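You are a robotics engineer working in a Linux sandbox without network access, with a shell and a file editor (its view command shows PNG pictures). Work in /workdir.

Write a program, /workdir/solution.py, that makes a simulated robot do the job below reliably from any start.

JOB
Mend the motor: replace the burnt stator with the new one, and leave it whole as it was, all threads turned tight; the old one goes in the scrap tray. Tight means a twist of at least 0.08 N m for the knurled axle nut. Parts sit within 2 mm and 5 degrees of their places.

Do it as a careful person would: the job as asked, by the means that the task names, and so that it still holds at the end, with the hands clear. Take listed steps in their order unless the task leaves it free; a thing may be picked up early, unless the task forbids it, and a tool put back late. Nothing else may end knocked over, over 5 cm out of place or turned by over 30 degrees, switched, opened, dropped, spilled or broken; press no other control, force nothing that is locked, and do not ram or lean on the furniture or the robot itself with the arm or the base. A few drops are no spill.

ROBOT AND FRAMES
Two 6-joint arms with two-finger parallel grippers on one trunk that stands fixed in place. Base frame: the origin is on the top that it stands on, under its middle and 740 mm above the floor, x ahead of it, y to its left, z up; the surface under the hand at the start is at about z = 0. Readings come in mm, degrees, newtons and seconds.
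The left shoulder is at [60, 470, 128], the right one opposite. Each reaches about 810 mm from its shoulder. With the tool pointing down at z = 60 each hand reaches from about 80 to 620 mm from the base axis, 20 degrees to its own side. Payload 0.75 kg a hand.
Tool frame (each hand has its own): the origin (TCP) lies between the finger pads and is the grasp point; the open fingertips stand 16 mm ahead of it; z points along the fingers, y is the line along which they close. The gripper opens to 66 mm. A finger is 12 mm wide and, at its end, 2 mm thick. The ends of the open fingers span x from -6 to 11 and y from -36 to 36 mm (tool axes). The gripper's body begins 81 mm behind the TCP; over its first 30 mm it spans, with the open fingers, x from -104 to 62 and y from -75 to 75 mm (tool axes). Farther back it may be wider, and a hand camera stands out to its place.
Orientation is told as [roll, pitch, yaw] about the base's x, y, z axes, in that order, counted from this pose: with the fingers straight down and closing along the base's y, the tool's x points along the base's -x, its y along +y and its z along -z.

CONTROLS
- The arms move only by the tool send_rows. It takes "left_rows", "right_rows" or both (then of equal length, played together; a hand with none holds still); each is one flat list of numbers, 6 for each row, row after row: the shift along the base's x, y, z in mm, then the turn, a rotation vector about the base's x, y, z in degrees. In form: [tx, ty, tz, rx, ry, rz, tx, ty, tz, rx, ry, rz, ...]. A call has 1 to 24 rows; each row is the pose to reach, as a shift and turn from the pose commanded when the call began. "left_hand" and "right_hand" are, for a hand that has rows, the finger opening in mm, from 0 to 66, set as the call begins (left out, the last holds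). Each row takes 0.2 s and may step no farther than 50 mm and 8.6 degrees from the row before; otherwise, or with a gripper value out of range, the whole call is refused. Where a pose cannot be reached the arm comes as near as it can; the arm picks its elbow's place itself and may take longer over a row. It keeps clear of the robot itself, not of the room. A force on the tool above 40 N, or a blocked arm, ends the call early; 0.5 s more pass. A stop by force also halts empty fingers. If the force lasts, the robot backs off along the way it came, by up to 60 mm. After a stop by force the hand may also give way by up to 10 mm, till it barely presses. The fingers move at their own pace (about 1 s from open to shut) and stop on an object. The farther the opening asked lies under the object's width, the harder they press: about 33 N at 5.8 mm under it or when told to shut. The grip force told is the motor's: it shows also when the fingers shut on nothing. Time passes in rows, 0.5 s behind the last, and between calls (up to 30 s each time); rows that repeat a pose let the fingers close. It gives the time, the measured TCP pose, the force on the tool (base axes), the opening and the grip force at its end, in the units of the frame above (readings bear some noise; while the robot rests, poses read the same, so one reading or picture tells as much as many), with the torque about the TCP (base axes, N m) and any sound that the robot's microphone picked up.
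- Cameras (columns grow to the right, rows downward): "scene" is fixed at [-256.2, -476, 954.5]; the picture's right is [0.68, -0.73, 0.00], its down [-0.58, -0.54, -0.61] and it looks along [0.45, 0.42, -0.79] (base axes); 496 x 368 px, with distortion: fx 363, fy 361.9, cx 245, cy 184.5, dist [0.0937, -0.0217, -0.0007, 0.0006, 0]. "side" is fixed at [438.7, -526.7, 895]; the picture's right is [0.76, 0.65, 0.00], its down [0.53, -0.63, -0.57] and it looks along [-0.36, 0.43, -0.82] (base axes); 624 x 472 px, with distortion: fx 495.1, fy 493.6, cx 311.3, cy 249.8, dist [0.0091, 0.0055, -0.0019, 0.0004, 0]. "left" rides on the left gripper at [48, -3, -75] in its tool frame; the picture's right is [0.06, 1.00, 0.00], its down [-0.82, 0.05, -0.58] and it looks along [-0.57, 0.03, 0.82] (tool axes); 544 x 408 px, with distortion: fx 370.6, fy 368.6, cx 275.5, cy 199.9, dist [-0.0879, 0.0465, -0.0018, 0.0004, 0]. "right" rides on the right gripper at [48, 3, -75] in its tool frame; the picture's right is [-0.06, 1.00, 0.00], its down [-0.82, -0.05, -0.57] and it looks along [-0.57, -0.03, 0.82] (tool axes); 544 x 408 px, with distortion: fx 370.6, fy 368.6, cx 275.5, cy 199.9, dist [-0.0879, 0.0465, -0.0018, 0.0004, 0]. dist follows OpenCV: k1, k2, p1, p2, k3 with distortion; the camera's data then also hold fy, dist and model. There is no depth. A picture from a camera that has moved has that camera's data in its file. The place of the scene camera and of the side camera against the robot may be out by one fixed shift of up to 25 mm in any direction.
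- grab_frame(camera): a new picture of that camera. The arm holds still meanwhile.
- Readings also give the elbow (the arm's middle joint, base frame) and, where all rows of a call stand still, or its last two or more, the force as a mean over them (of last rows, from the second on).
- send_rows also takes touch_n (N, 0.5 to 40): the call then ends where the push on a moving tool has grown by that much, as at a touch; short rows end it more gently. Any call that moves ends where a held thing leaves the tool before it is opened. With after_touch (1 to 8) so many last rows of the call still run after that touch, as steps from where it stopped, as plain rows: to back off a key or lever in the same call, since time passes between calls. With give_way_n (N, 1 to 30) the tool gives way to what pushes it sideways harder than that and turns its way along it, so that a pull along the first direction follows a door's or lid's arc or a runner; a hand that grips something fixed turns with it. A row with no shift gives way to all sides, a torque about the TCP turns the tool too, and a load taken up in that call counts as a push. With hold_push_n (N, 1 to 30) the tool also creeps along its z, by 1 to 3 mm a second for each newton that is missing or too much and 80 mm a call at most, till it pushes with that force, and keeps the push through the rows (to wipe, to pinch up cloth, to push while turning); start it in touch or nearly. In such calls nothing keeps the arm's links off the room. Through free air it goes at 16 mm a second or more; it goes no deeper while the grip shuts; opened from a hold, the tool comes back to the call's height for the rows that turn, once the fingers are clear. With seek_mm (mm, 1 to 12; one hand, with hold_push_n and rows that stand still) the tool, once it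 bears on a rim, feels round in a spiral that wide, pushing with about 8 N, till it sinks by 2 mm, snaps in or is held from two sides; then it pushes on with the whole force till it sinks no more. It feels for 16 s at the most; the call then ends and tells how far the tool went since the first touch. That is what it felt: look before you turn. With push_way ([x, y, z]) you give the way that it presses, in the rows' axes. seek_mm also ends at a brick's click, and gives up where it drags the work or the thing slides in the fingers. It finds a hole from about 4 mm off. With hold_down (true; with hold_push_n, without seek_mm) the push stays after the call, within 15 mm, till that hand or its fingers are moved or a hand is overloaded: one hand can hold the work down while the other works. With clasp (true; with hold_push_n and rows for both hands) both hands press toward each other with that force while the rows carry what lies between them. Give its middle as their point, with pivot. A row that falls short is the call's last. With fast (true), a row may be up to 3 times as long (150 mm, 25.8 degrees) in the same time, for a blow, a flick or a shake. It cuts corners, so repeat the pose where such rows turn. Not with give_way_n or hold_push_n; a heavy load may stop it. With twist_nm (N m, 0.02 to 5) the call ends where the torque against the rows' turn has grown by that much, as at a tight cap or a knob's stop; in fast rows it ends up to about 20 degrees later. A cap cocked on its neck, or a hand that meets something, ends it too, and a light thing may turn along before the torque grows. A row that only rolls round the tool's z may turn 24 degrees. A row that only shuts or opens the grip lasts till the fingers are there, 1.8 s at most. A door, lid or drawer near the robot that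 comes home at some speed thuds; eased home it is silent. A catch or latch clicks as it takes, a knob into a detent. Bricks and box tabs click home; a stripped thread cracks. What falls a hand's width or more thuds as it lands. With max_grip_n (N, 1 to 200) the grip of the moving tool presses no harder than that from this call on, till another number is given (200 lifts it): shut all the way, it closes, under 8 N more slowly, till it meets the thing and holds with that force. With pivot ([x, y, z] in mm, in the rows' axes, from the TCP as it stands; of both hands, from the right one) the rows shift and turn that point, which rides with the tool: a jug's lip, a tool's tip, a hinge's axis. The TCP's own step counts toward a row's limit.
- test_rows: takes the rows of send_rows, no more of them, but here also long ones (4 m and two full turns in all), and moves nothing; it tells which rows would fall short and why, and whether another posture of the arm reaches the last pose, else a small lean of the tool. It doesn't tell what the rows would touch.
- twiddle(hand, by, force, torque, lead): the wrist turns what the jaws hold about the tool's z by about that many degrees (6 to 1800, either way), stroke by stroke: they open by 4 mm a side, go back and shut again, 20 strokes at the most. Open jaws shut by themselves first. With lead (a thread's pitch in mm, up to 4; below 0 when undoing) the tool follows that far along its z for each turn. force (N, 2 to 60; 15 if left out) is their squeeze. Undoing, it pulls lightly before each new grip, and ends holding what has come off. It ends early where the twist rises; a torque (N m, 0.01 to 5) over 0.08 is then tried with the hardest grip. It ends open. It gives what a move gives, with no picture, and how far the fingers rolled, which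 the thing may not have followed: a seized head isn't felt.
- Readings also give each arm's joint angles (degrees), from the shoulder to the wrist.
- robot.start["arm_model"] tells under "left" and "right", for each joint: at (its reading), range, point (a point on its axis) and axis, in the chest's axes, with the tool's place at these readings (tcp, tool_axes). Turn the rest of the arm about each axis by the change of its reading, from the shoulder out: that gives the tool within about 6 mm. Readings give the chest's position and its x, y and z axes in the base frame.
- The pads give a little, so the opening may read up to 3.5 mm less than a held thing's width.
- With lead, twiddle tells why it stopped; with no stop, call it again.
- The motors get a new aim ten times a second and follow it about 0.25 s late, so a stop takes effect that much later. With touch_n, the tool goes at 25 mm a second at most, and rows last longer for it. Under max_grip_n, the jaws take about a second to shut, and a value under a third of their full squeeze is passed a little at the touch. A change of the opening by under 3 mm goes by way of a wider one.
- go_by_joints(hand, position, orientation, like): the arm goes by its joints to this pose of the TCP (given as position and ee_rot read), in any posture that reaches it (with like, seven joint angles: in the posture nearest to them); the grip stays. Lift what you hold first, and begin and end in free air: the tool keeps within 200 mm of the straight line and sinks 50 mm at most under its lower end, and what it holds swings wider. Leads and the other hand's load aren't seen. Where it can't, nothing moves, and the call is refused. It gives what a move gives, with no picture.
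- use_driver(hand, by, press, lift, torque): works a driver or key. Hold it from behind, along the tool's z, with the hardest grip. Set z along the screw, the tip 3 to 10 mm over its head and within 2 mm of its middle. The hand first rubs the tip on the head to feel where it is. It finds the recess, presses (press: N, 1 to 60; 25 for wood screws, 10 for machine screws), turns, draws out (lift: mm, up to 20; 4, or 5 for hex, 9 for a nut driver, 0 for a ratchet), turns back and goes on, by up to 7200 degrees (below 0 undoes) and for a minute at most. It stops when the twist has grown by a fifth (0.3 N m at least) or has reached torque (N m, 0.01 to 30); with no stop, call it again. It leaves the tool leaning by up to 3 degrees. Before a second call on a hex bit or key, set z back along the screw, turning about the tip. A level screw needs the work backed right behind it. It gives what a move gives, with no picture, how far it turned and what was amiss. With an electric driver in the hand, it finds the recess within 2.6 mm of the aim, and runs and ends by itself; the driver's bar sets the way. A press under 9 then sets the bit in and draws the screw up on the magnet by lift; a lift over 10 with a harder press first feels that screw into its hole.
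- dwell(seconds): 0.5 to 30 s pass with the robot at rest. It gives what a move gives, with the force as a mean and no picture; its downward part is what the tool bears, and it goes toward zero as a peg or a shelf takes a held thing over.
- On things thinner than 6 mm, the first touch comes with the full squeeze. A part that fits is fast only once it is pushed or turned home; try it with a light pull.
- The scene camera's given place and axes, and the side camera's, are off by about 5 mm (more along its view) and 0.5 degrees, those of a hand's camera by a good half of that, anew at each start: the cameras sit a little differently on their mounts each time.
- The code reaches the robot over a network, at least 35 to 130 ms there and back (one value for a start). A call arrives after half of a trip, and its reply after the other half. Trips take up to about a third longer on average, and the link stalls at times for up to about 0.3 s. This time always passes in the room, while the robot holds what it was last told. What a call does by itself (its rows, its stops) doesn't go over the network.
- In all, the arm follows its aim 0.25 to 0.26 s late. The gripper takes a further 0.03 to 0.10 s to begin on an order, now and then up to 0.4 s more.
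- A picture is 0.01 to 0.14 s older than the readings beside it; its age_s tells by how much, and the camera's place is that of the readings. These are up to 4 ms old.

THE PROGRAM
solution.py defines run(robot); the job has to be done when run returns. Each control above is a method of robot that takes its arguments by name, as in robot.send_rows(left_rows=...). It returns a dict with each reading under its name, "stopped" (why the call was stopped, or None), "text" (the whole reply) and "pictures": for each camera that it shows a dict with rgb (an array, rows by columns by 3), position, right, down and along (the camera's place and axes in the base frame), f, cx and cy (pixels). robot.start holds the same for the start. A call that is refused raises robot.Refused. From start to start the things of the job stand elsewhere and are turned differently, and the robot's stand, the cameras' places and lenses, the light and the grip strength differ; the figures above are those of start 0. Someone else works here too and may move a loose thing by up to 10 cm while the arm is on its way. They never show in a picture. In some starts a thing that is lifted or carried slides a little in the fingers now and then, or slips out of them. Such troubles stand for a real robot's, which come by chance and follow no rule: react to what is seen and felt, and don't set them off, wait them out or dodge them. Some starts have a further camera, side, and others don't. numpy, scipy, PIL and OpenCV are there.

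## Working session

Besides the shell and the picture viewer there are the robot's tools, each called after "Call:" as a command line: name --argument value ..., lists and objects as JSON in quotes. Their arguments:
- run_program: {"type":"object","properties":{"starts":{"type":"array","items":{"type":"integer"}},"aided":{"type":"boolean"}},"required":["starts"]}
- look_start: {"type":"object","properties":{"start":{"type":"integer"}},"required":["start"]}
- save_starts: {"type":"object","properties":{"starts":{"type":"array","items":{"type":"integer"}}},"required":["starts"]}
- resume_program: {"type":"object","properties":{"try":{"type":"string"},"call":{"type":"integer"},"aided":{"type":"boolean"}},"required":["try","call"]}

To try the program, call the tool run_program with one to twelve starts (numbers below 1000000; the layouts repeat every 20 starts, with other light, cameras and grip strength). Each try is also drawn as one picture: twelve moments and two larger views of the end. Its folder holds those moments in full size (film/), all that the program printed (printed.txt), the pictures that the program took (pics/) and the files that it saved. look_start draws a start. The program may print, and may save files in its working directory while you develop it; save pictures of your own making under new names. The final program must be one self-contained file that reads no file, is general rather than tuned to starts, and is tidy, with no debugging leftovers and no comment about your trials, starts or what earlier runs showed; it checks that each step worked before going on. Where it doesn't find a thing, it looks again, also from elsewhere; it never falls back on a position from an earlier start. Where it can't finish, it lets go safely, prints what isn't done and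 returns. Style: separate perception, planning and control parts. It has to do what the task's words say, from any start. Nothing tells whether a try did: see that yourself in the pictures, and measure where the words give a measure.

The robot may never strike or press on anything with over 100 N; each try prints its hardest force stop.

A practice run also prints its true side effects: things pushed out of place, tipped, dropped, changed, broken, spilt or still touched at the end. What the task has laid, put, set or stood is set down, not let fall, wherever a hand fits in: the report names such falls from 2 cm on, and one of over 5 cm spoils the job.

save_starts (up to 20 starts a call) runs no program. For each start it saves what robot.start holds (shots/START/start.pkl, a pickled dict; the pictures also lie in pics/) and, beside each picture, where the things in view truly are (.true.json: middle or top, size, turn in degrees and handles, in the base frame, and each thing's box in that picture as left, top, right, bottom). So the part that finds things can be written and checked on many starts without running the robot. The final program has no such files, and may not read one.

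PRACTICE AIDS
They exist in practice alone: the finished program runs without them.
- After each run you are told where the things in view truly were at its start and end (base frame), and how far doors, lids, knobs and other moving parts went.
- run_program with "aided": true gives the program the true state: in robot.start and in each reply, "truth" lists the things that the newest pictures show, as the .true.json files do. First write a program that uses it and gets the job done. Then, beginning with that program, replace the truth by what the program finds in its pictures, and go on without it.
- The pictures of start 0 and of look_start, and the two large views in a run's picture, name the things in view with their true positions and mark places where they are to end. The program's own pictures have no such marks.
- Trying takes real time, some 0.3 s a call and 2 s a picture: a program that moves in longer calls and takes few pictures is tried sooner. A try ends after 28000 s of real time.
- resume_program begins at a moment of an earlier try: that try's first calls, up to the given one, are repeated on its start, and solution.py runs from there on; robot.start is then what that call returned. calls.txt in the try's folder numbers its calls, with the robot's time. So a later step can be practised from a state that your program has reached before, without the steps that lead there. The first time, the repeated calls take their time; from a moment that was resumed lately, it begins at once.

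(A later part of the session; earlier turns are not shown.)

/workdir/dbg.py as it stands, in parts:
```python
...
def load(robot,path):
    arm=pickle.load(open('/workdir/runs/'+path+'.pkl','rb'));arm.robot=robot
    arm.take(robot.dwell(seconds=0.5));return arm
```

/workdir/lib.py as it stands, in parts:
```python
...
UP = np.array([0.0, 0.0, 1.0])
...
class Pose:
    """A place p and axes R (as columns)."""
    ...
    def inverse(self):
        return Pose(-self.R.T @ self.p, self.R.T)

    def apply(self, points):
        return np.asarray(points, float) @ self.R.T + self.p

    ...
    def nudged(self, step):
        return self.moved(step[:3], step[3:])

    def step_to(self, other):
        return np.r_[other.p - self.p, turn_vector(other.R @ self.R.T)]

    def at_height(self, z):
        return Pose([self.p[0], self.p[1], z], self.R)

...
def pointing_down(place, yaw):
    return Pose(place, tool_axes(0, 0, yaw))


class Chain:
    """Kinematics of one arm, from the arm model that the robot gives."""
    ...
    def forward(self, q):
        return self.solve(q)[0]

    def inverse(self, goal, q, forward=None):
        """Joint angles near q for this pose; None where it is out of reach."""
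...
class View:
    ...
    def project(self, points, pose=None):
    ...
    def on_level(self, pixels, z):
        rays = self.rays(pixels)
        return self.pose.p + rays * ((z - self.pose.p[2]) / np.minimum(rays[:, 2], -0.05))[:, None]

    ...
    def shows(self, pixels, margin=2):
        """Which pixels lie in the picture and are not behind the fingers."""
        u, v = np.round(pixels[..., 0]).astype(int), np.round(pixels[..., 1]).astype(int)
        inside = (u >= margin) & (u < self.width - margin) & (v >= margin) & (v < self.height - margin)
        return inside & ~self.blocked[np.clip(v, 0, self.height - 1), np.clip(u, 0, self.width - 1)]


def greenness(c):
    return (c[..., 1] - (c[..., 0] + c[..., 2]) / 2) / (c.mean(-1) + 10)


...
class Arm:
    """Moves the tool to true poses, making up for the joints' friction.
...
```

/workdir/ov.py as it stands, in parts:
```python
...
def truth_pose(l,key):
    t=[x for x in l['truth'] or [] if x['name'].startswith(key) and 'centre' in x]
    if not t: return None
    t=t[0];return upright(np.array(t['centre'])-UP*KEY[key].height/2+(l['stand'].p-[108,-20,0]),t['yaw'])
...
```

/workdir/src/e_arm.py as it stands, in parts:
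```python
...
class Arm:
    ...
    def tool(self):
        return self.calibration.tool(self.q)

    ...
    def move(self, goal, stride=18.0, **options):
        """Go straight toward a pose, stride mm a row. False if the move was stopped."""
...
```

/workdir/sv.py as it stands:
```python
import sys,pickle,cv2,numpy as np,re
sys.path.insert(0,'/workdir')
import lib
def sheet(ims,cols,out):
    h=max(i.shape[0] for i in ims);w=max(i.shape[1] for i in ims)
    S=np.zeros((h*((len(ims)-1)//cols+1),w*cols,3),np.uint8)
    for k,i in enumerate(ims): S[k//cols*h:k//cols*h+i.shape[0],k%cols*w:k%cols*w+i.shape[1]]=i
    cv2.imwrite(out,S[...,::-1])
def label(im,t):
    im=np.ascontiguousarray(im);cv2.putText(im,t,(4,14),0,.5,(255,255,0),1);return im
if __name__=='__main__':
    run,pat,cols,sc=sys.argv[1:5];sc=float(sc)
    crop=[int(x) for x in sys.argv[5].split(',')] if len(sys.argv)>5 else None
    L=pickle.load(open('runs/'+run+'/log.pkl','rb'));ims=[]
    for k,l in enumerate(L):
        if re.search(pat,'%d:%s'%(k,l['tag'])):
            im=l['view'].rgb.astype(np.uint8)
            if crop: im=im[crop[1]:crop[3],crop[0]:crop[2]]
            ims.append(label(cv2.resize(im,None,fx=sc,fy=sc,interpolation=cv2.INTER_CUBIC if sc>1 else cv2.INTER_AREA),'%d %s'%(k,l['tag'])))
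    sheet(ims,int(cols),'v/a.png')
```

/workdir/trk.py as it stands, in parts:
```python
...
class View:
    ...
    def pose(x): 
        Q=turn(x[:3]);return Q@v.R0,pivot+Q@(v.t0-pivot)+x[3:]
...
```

View /workdir/v/a.png

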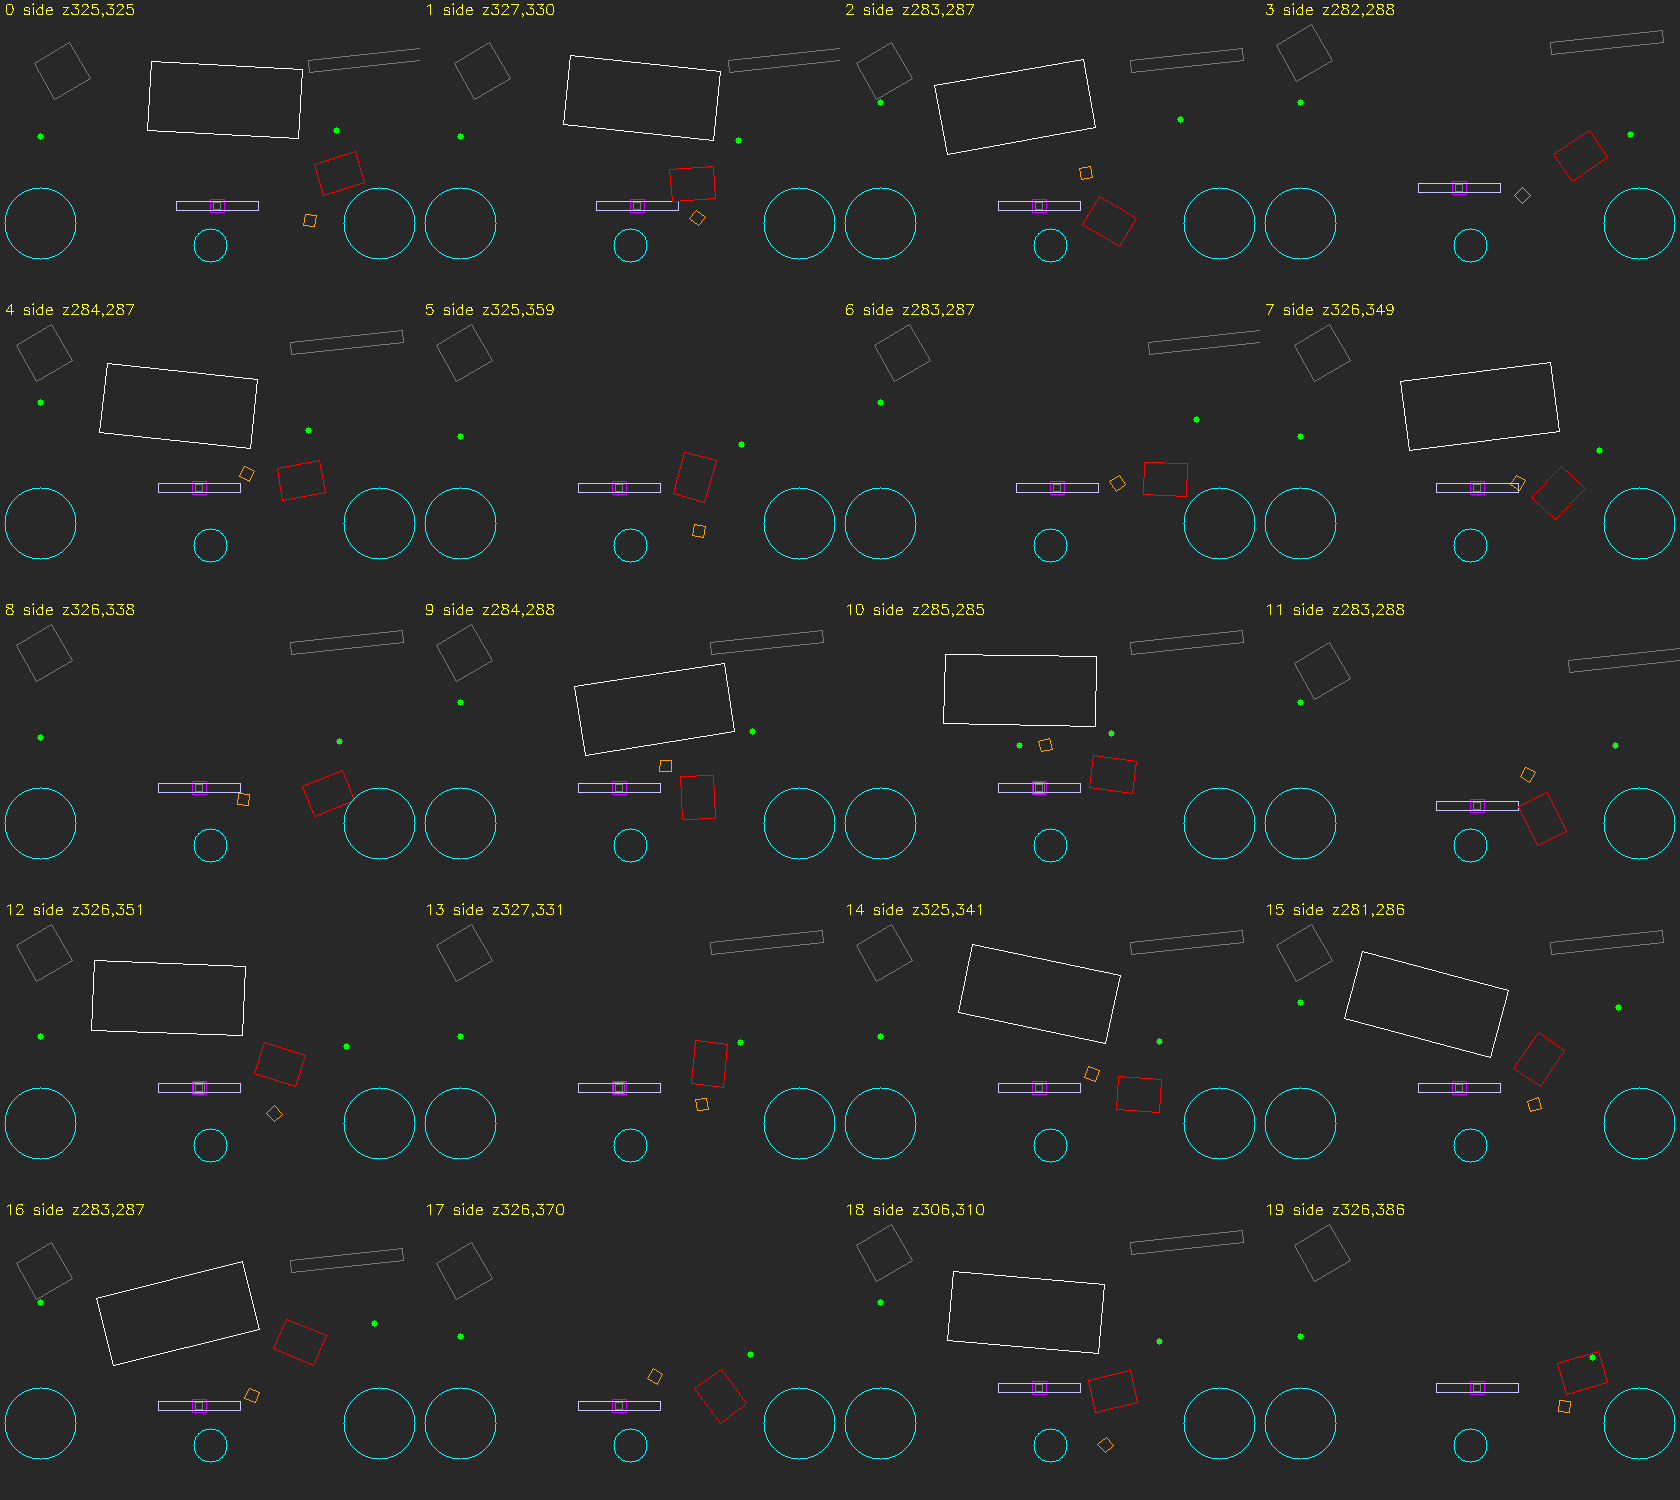

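```bash
cd /workdir && cat > t11.py <<'E'
from ov import *
ims=[]
for run in('009','010','014'):
    L=pickle.load(open(f'runs/{run}_start11/log.pkl','rb'))
    for k,l in enumerate(L):
        if 'view' not in l: continue
        g=truth_pose(l,'knurl')
        if g is None or g.p[2]>3: continue
        v=l['view'];v.rgb=v.rgb.astype(np.float32)
        c=v.project(g.apply(UP*12));d=np.linalg.norm(g.p-v.pose.p)
        if not v.shows(c[None],15)[0]: continue
        S=200;half=22*370/d;kk=S/2/half
        M=np.array([[kk,0,S/2-kk*c[0]],[0,kk,S/2-kk*c[1]]])
        im=cv2.warpAffine(np.clip(v.rgb,0,255).astype(np.uint8),M,(S,S),flags=cv2.INTER_CUBIC)
        ims.append(label(im,'%s %d d%d'%(run,k,d)))
print(len(ims));sheet(ims[:32],8,'v/a.png')
E
python3 t11.py
```

```text
9
```

View /workdir/v/a.png

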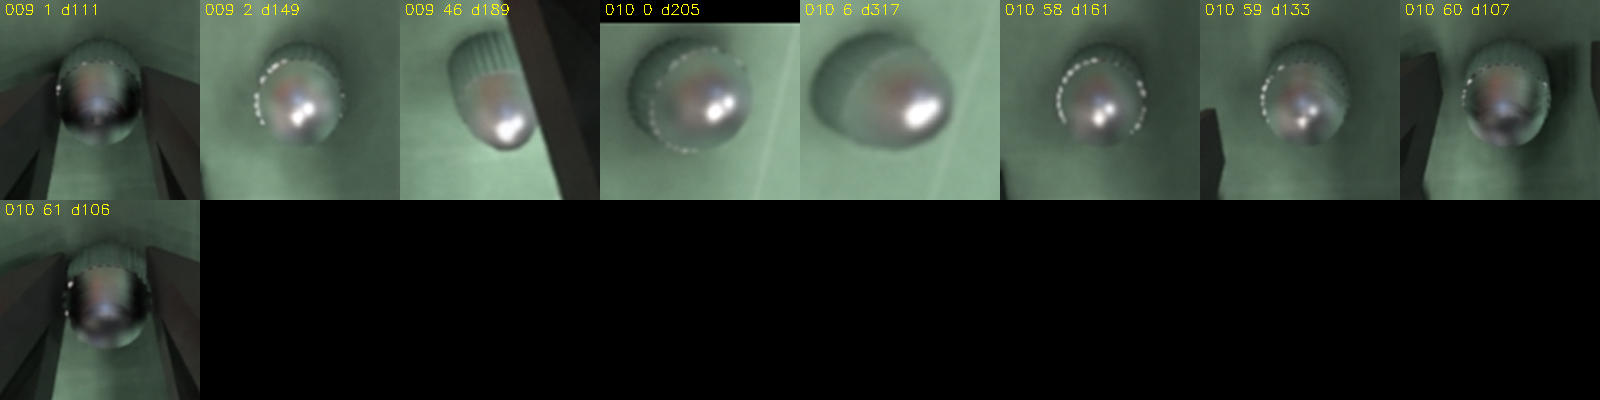

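```bash
cd /workdir && python3 sv.py 014_start11 'knurl' 3 1 && python3 - <<'E'
from ov import *
L=pickle.load(open('runs/014_start11/log.pkl','rb'))
for l in L:
    if 'knurl' in l['tag']: print(l['tag'],[(t['centre'],t['tilt']) for t in l['truth'] if t['name'].startswith('knurl')],l['stand'].p)
E
```

```text
knurl axle [([108.0, -20.0, 124.0], 0)] [109.79 -20.34   0.  ]
knurl axle [([108.0, -20.0, 124.0], 0)] [109.97 -20.2    0.  ]
knurl axle [([108.0, -20.0, 124.0], 0)] [109.83 -20.06   0.  ]
knurl axle [([108.0, -20.0, 124.0], 0)] [109.52 -19.87   0.  ]
knurl axle [([108.0, -20.0, 124.0], 0)] [109.49 -19.83   0.  ]
knurl axle [([108.0, -20.0, 124.0], 0)] [109.59 -19.61   0.  ]
knurl axle [([108.0, -20.0, 124.0], 0)] [109.68 -19.55   0.  ]
knurl axle [([108.0, -20.0, 124.0], 0)] [109.61 -19.5    0.  ]
knurl axle [([108.0, -20.0, 124.0], 0)] [109.47 -19.17   0.  ]
knurl axle [([108.0, -20.0, 124.0], 0)] [109.4  -19.13   0.  ]
```

View /workdir/v/a.png

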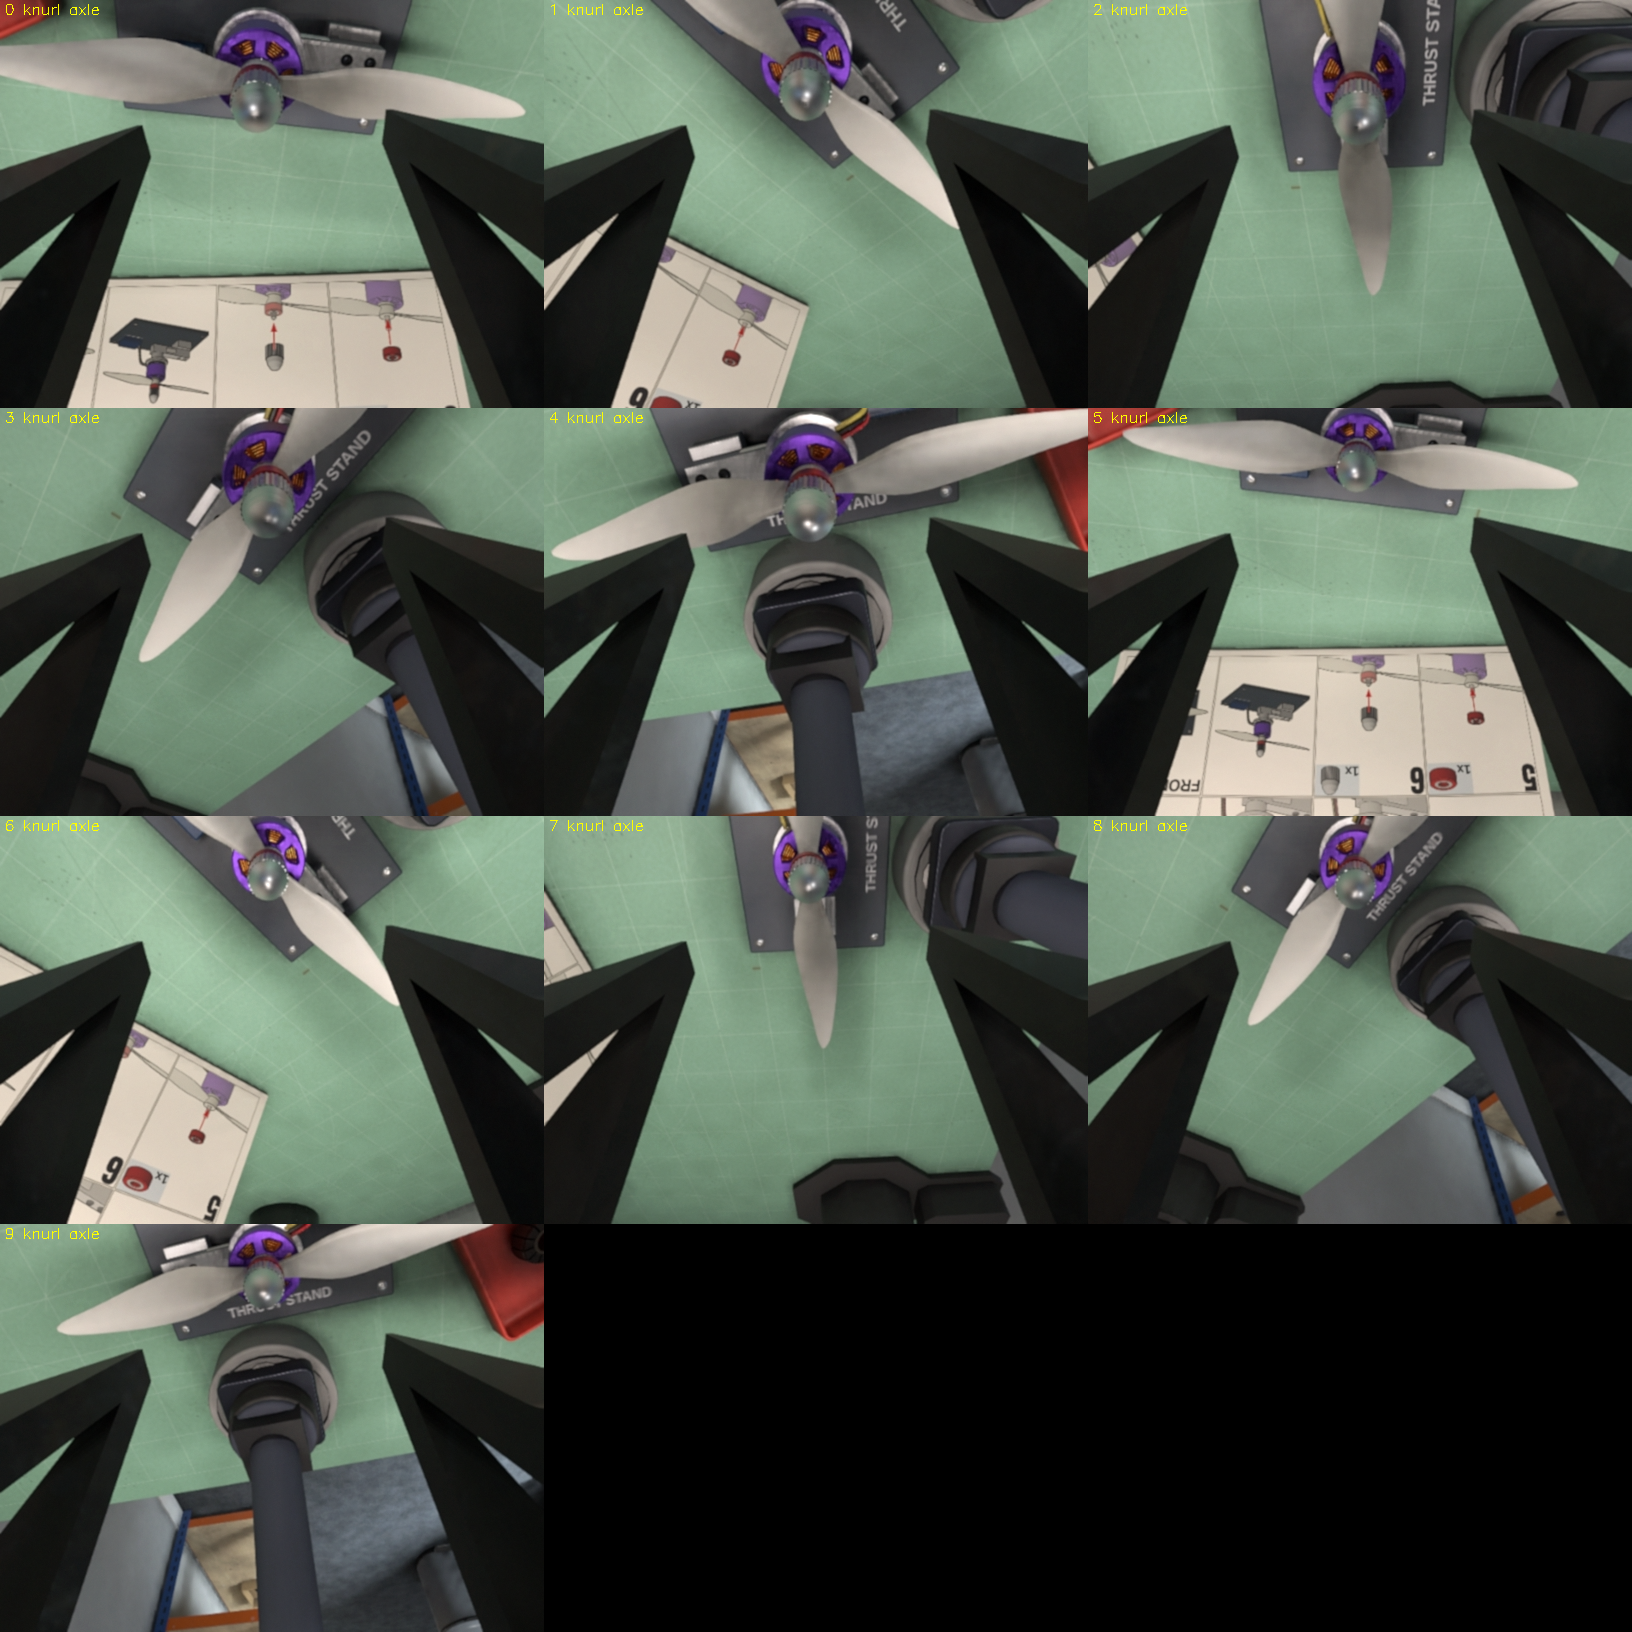

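```bash
cd /workdir && cat > t11.py <<'E'
from ov import *
ims=[]
for run in('009','010','013'):
    L=pickle.load(open(f'runs/{run}_start11/log.pkl','rb'))
    for k,l in enumerate(L):
        if 'view' not in l: continue
        g=truth_pose(l,'knurl')
        if g is None or g.p[2]>3: continue
        v=l['view'];v.rgb=v.rgb.astype(np.float32)
        c=v.project(g.apply(UP*12));d=np.linalg.norm(g.p-v.pose.p)
        if not v.shows(c[None],15)[0]: continue
        sm=cv2.GaussianBlur(v.rgb,(0,0),1)
        m=(greenness(sm)<0.08)&~v.blocked
        yy,xx=np.mgrid[:v.height,:v.width];m&=np.hypot(xx-c[0],yy-c[1])<16*370/d
        if m.sum()==0: print('none');continue
        cen=np.array([xx[m].mean(),yy[m].mean()])
        print(run,k,l['tag'],'d %d'%d,'area mm2 %.0f'%(m.sum()*((d-20)/370)**2),v.on_level([cen],21)[0]-g.p)
        S=200;half=22*370/d;kk=S/2/half
        M=np.array([[kk,0,S/2-kk*c[0]],[0,kk,S/2-kk*c[1]]])
        a=v.rgb.copy();a[m]=a[m]*[1.3,.7,.7]
        im=cv2.warpAffine(np.clip(a,0,255).astype(np.uint8),M,(S,S),flags=cv2.INTER_CUBIC)
        ims.append(label(im,'%s %d d%d'%(run,k,d)))
print(len(ims));sheet(ims[:32],8,'v/a.png')
E
python3 t11.py
```

```text
009 1 knurl down d 111 area mm2 90 [ 0.46 -3.66 21.4 ]
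009 2 knurl left d 149 area mm2 105 [ 0.25 -1.75 21.4 ]
009 46 burnt left d 189 area mm2 117 [ 2.16 -5.46 21.4 ]
010 0 axle d 205 area mm2 138 [ 2.65 -1.21 21.4 ]
010 6 new held d 317 area mm2 161 [ 4.12 -1.95 21.4 ]
010 58 knurl high d 161 area mm2 113 [-0.15 -1.52 21.4 ]
010 59 knurl above d 133 area mm2 102 [-0.94 -2.55 21.4 ]
010 60 knurl at d 107 area mm2 97 [-0.75 -3.18 21.4 ]
010 61 knurl grip d 106 area mm2 109 [-0.92 -3.26 21.4 ]
013 1 knurl table d 133 area mm2 88 [-2.64  0.48 21.4 ]
013 2 knurl table d 138 area mm2 91 [-2.43  1.1  21.4 ]
013 3 knurl table d 134 area mm2 87 [-1.64  0.64 21.4 ]
013 4 knurl table d 135 area mm2 100 [-0.44  0.82 21.4 ]
013 5 knurl table d 135 area mm2 97 [-0.35  0.98 21.4 ]
013 44 purple table d 255 area mm2 176 [10.02  2.74 21.4 ]
15
```

View /workdir/v/a.png

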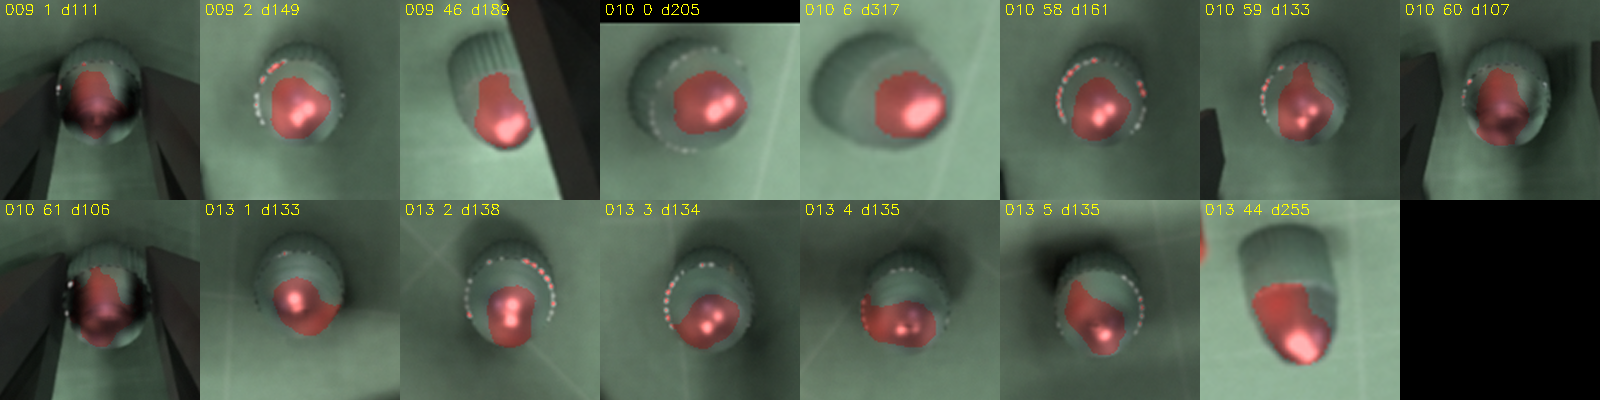

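```bash
cd /workdir && ls runs/014_start11 runs/014_start11/pics | head -40; tail -5 runs/014_start11/calls.txt | cut -c1-400; cat runs/014_start11/pics/$(ls runs/014_start11/pics | grep json | tail -1) | head -c 900; echo; python3 - <<'E'
import pickle,numpy as np
from lib import *
np.set_printoptions(linewidth=200,suppress=True,precision=1)
s=pickle.load(open('shots/0/start.pkl','rb'))
print(s.keys())
ch=Chain(s['arm_model']['right'],Pose(s['chest position'],np.array(s['chest axes']).T));print(ch.range.T);print(ch.points)
q0=np.array(s['right_joint angles'])[Chain.JOINTS]
for z in(20,190,300):
  print('z',z)
  for x in range(500,-101,-50):
    row=''
    for y in range(150,-701,-50):
        q=q0;st=ch.forward(q0);g=pointing_down([x,y,z],90);step=st.step_to(g)
        for k in range(1,7):
            q=ch.inverse(st.nudged(step*k/6),q) if q is not None else None
        row+=' .' if q is None else ' r' if np.any(q<ch.range[:,0]+1) or np.any(q>ch.range[:,1]-1) else ' O'
    print('%4d'%x,row)
for k in range(20):
    s=pickle.load(open(f'shots/{k}/start.pkl','rb'));print(k,s['left_position'],s['right_position'],s['right_ee_rot'],s['chest position'],np.array(s['arm_model']['right']['point'][0]))
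E
```

```text
runs/014_start11:
calls.pkl
calls.txt
film
film.png
log.pkl
pics
printed.txt
solution.py

runs/014_start11/pics:
704_right.json
704_right.png
706_right.json
706_right.png
708_right.json
708_right.png
710_right.json
710_right.png
712_right.json
712_right.png
716_right.json
716_right.png
718_right.json
718_right.png
720_right.json
720_right.png
722_right.json
722_right.png
724_right.json
724_right.png
662 788.0 s send_rows
663 788.0 s grab_frame
664 790.3 s send_rows
665 790.4 s grab_frame
666 794.4 s send_rows
{"position": [147.2, -29.4, 279.0], "right": [-0.2292, -0.9733, 0.0052], "down": [-0.7792, 0.1867, 0.5983], "along": [-0.5833, 0.1331, -0.8012], "f": 370.6, "cx": 275.5, "cy": 199.9, "fy": 368.6, "dist": [-0.0879, 0.0465, -0.0018, 0.0004, 0], "model": "radial", "age_s": 0.023}
dict_keys(['stopped', 'text', 'time_s', 'left_position', 'left_ee_rot', 'left_force', 'left_torque', 'left_grip_width', 'left_grip_force', 'left_joint angles', 'left_elbow', 'right_position', 'right_ee_rot', 'right_force', 'right_torque', 'right_grip_width', 'right_grip_force', 'right_joint angles', 'right_elbow', 'chest position', 'chest axes', 'pictures', 'arm_model'])
[[-175. -104.    2. -175. -105. -175.]
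 [ 175.   70.  178.  175.  126.  175.]]
[[  59.9 -470.2   80.2]
 [  59.9 -470.2  128.2]
 [  59.6 -470.3  434.1]
 [ 232.5 -390.4  495.2]
 [ 318.9 -350.5  525.8]
 [ 318.6 -350.9  421. ]]
z 20
 500  . . . . . O O O O O O O O O O O O O
 450  . . . . O O O O O O O O O O O O O O
 400  . . . O O O O O O O O O O O O O O O
 350  . . O O O O O O O O O O O O O O O O
 300  . . O O O O O O O O O O O O O O O O
 250  . . O O O O O O O O O O O O O O O O
 200  . O O O O O O O O O O O O O O O O O
 150  . O O O O O O O O O O O O O O O O O
 100  . O O O O O O O O O O O O O O O O O
  50  . O O O O O O O O O O O O r r r r r
   0  . O O O O O O O O O O O O r r r r r
 -50  . O O O O O O O O O O O O r r r r r
-100  . O O O O O O O O O O O O r r r r r
z 190
 500  . . . . . . O O O O O O O O O O O O
 450  . . . . . O O O O O O O O O O O O O
 400  . . . . O O O O O O O O O O O O O O
 350  . . . . O O O O O O O O O O O O O O
 300  . . . O O O O O O O O O O O O O O O
 250  . . . O O O O O O O O O O O O O O O
 200  . . O O O O O O O O O O O O O O O O
 150  . . O O O O O O O O O O O O O O O O
 100  . . O O O O O O O O O O O O O O O O
  50  . . O O O O O O O O O O O r r r r r
   0  . . O O O O O O O O O O O r r r r r
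 -50  . . O O O O O O O O O O O r r r r r
-100  . . O O O O O O O O O O O r r r r r
z 300
 500  . . . . . . . . . O O O O O O O O .
 450  . . . . . . . O O O O O O O O O O O
 400  . . . . . . O O O O O O O O O O O O
 350  . . . . . O O O O O O O O O O O O O
 300  . . . . . O O O O O O O O O O O O O
 250  . . . . O O O O O O O O O O O O O O
 200  . . . . O O O O O O O O O O O O O O
 150  . . . . O O O O O O O O O O O O O O
 100  . . . O O O O O O O O O O O O O O O
  50  . . . O O O O O O O O O O r r r r r
   0  . . . O O O O O O O O O O r r r r r
 -50  . . . . O O O O O O O O O r r r r r
-100  . . . . O O O O O O O O O r r r r r
0 [300.3, 470.5, 325.7] [318.5, -351.3, 325.7] [-0.2, 0.1, 0.0] [-0.1, -0.2, 128.2] [  60. -470.  -48.]
1 [300.1, 469.9, 327.0] [291.3, -300.7, 330.8] [-0.3, 0.4, 0.1] [-0.0, 0.1, 128.0] [  60. -470.  -48.]
2 [396.5, 470.0, 283.6] [348.6, -363.5, 287.9] [-0.1, 0.3, 0.1] [0.1, 0.1, 128.0] [  60. -470.  -48.]
3 [396.9, 469.7, 282.7] [307.8, -447.1, 288.1] [-0.2, 0.3, -0.3] [0.1, 0.1, 127.7] [  60. -470.  -48.]
4 [396.6, 469.9, 284.1] [317.2, -273.3, 287.1] [-0.4, 0.4, 0.1] [-0.1, 0.1, 128.0] [  60. -470.  -48.]
5 [300.4, 470.6, 325.4] [280.5, -310.6, 359.7] [-0.4, 0.3, 0.1] [-0.1, -0.1, 128.0] [  60. -470.  -48.]
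6 [396.8, 470.6, 283.2] [347.4, -407.7, 287.9] [-0.1, 0.4, 0.2] [-0.0, -0.0, 128.0] [  60. -470.  -48.]
7 [300.5, 469.7, 326.0] [262.5, -359.4, 349.0] [-0.2, 0.3, 0.0] [0.1, 0.2, 127.9] [  60. -470.  -48.]
8 [300.0, 470.5, 326.2] [287.4, -360.7, 338.2] [-0.1, 0.4, 0.1] [0.1, -0.2, 128.0] [  60. -470.  -48.]
9 [396.6, 471.0, 284.8] [314.3, -339.8, 288.0] [-0.2, 0.3, 0.1] [-0.0, 0.1, 127.9] [  60. -470.  -48.]
10 [277.2, 85.7, 285.0] [310.6, -170.1, 285.9] [-0.5, 0.4, 0.1] [0.0, -0.2, 128.0] [  60. -470.  -48.]
11 [396.5, 470.8, 283.7] [275.9, -404.4, 288.0] [-0.1, 0.3, 0.1] [0.0, 0.1, 127.9] [  60. -470.  -48.]
12 [300.4, 470.4, 326.1] [273.2, -380.4, 351.0] [-0.2, 0.2, -0.1] [0.0, 0.1, 127.9] [  60. -470.  -48.]
13 [300.3, 469.8, 327.7] [285.3, -306.6, 331.6] [-0.3, 0.4, 0.1] [0.1, 0.0, 128.0] [  60. -470.  -48.]
14 [300.4, 470.6, 325.5] [288.3, -303.2, 341.2] [-0.2, 0.5, 0.1] [0.1, -0.1, 128.0] [  60. -470.  -48.]
15 [396.7, 470.7, 281.2] [381.9, -413.5, 286.4] [-0.2, 0.6, 0.1] [-0.1, 0.1, 128.0] [  60. -470.  -48.]
16 [396.8, 470.7, 283.4] [338.0, -456.7, 287.9] [0.0, 0.3, 0.1] [0.1, 0.0, 128.1] [  60. -470.  -48.]
17 [300.2, 469.9, 326.2] [250.5, -335.2, 370.8] [-0.1, 0.2, 0.1] [-0.0, -0.0, 128.1] [  60. -470.  -48.]
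18 [396.7, 469.5, 306.7] [287.3, -304.8, 310.5] [-0.4, 0.4, 0.1] [0.2, 0.0, 128.0] [  60. -470.  -48.]
19 [300.4, 469.8, 326.7] [242.1, -341.2, 386.6] [-0.1, 0.3, 0.2] [-0.1, -0.0, 128.1] [  60. -470.  -48.]
```

```bash
cd /workdir && cat > solution.py <<'E'
import sys,time; sys.path.insert(0,'/workdir')
from dbg import *
def run(robot):
    arm=Arm(robot,'right');left=Arm(robot,'left');out=[]
    if left.tool.p[1]<350:
        left.move(left.tool.at_height(330));left.move(pointing_down([300,450,330],0))
    arm.move(arm.tool.at_height(max(arm.tool.p[2],315)))
    for p,yaw in(((330,-470,315),80),((220,-350,315),100),((60,-290,315),90),((70,-170,300),80),((250,-200,300),100)):
        arm.move(pointing_down(p,yaw),stride=30)
        r=robot.grab_frame(camera='right')
        out.append(dict(picture=r['pictures']['right'],q=arm.q,reading=arm.reading,opening=arm.opening,truth=r['truth']))
        print(arm.reply['time_s'],arm.tool.p,arm.force,arm.stopped)
    pickle.dump(dict(start=dict(robot.start),shots=out),open('survey.pkl','wb'))
E
```

```text
(no output)
```

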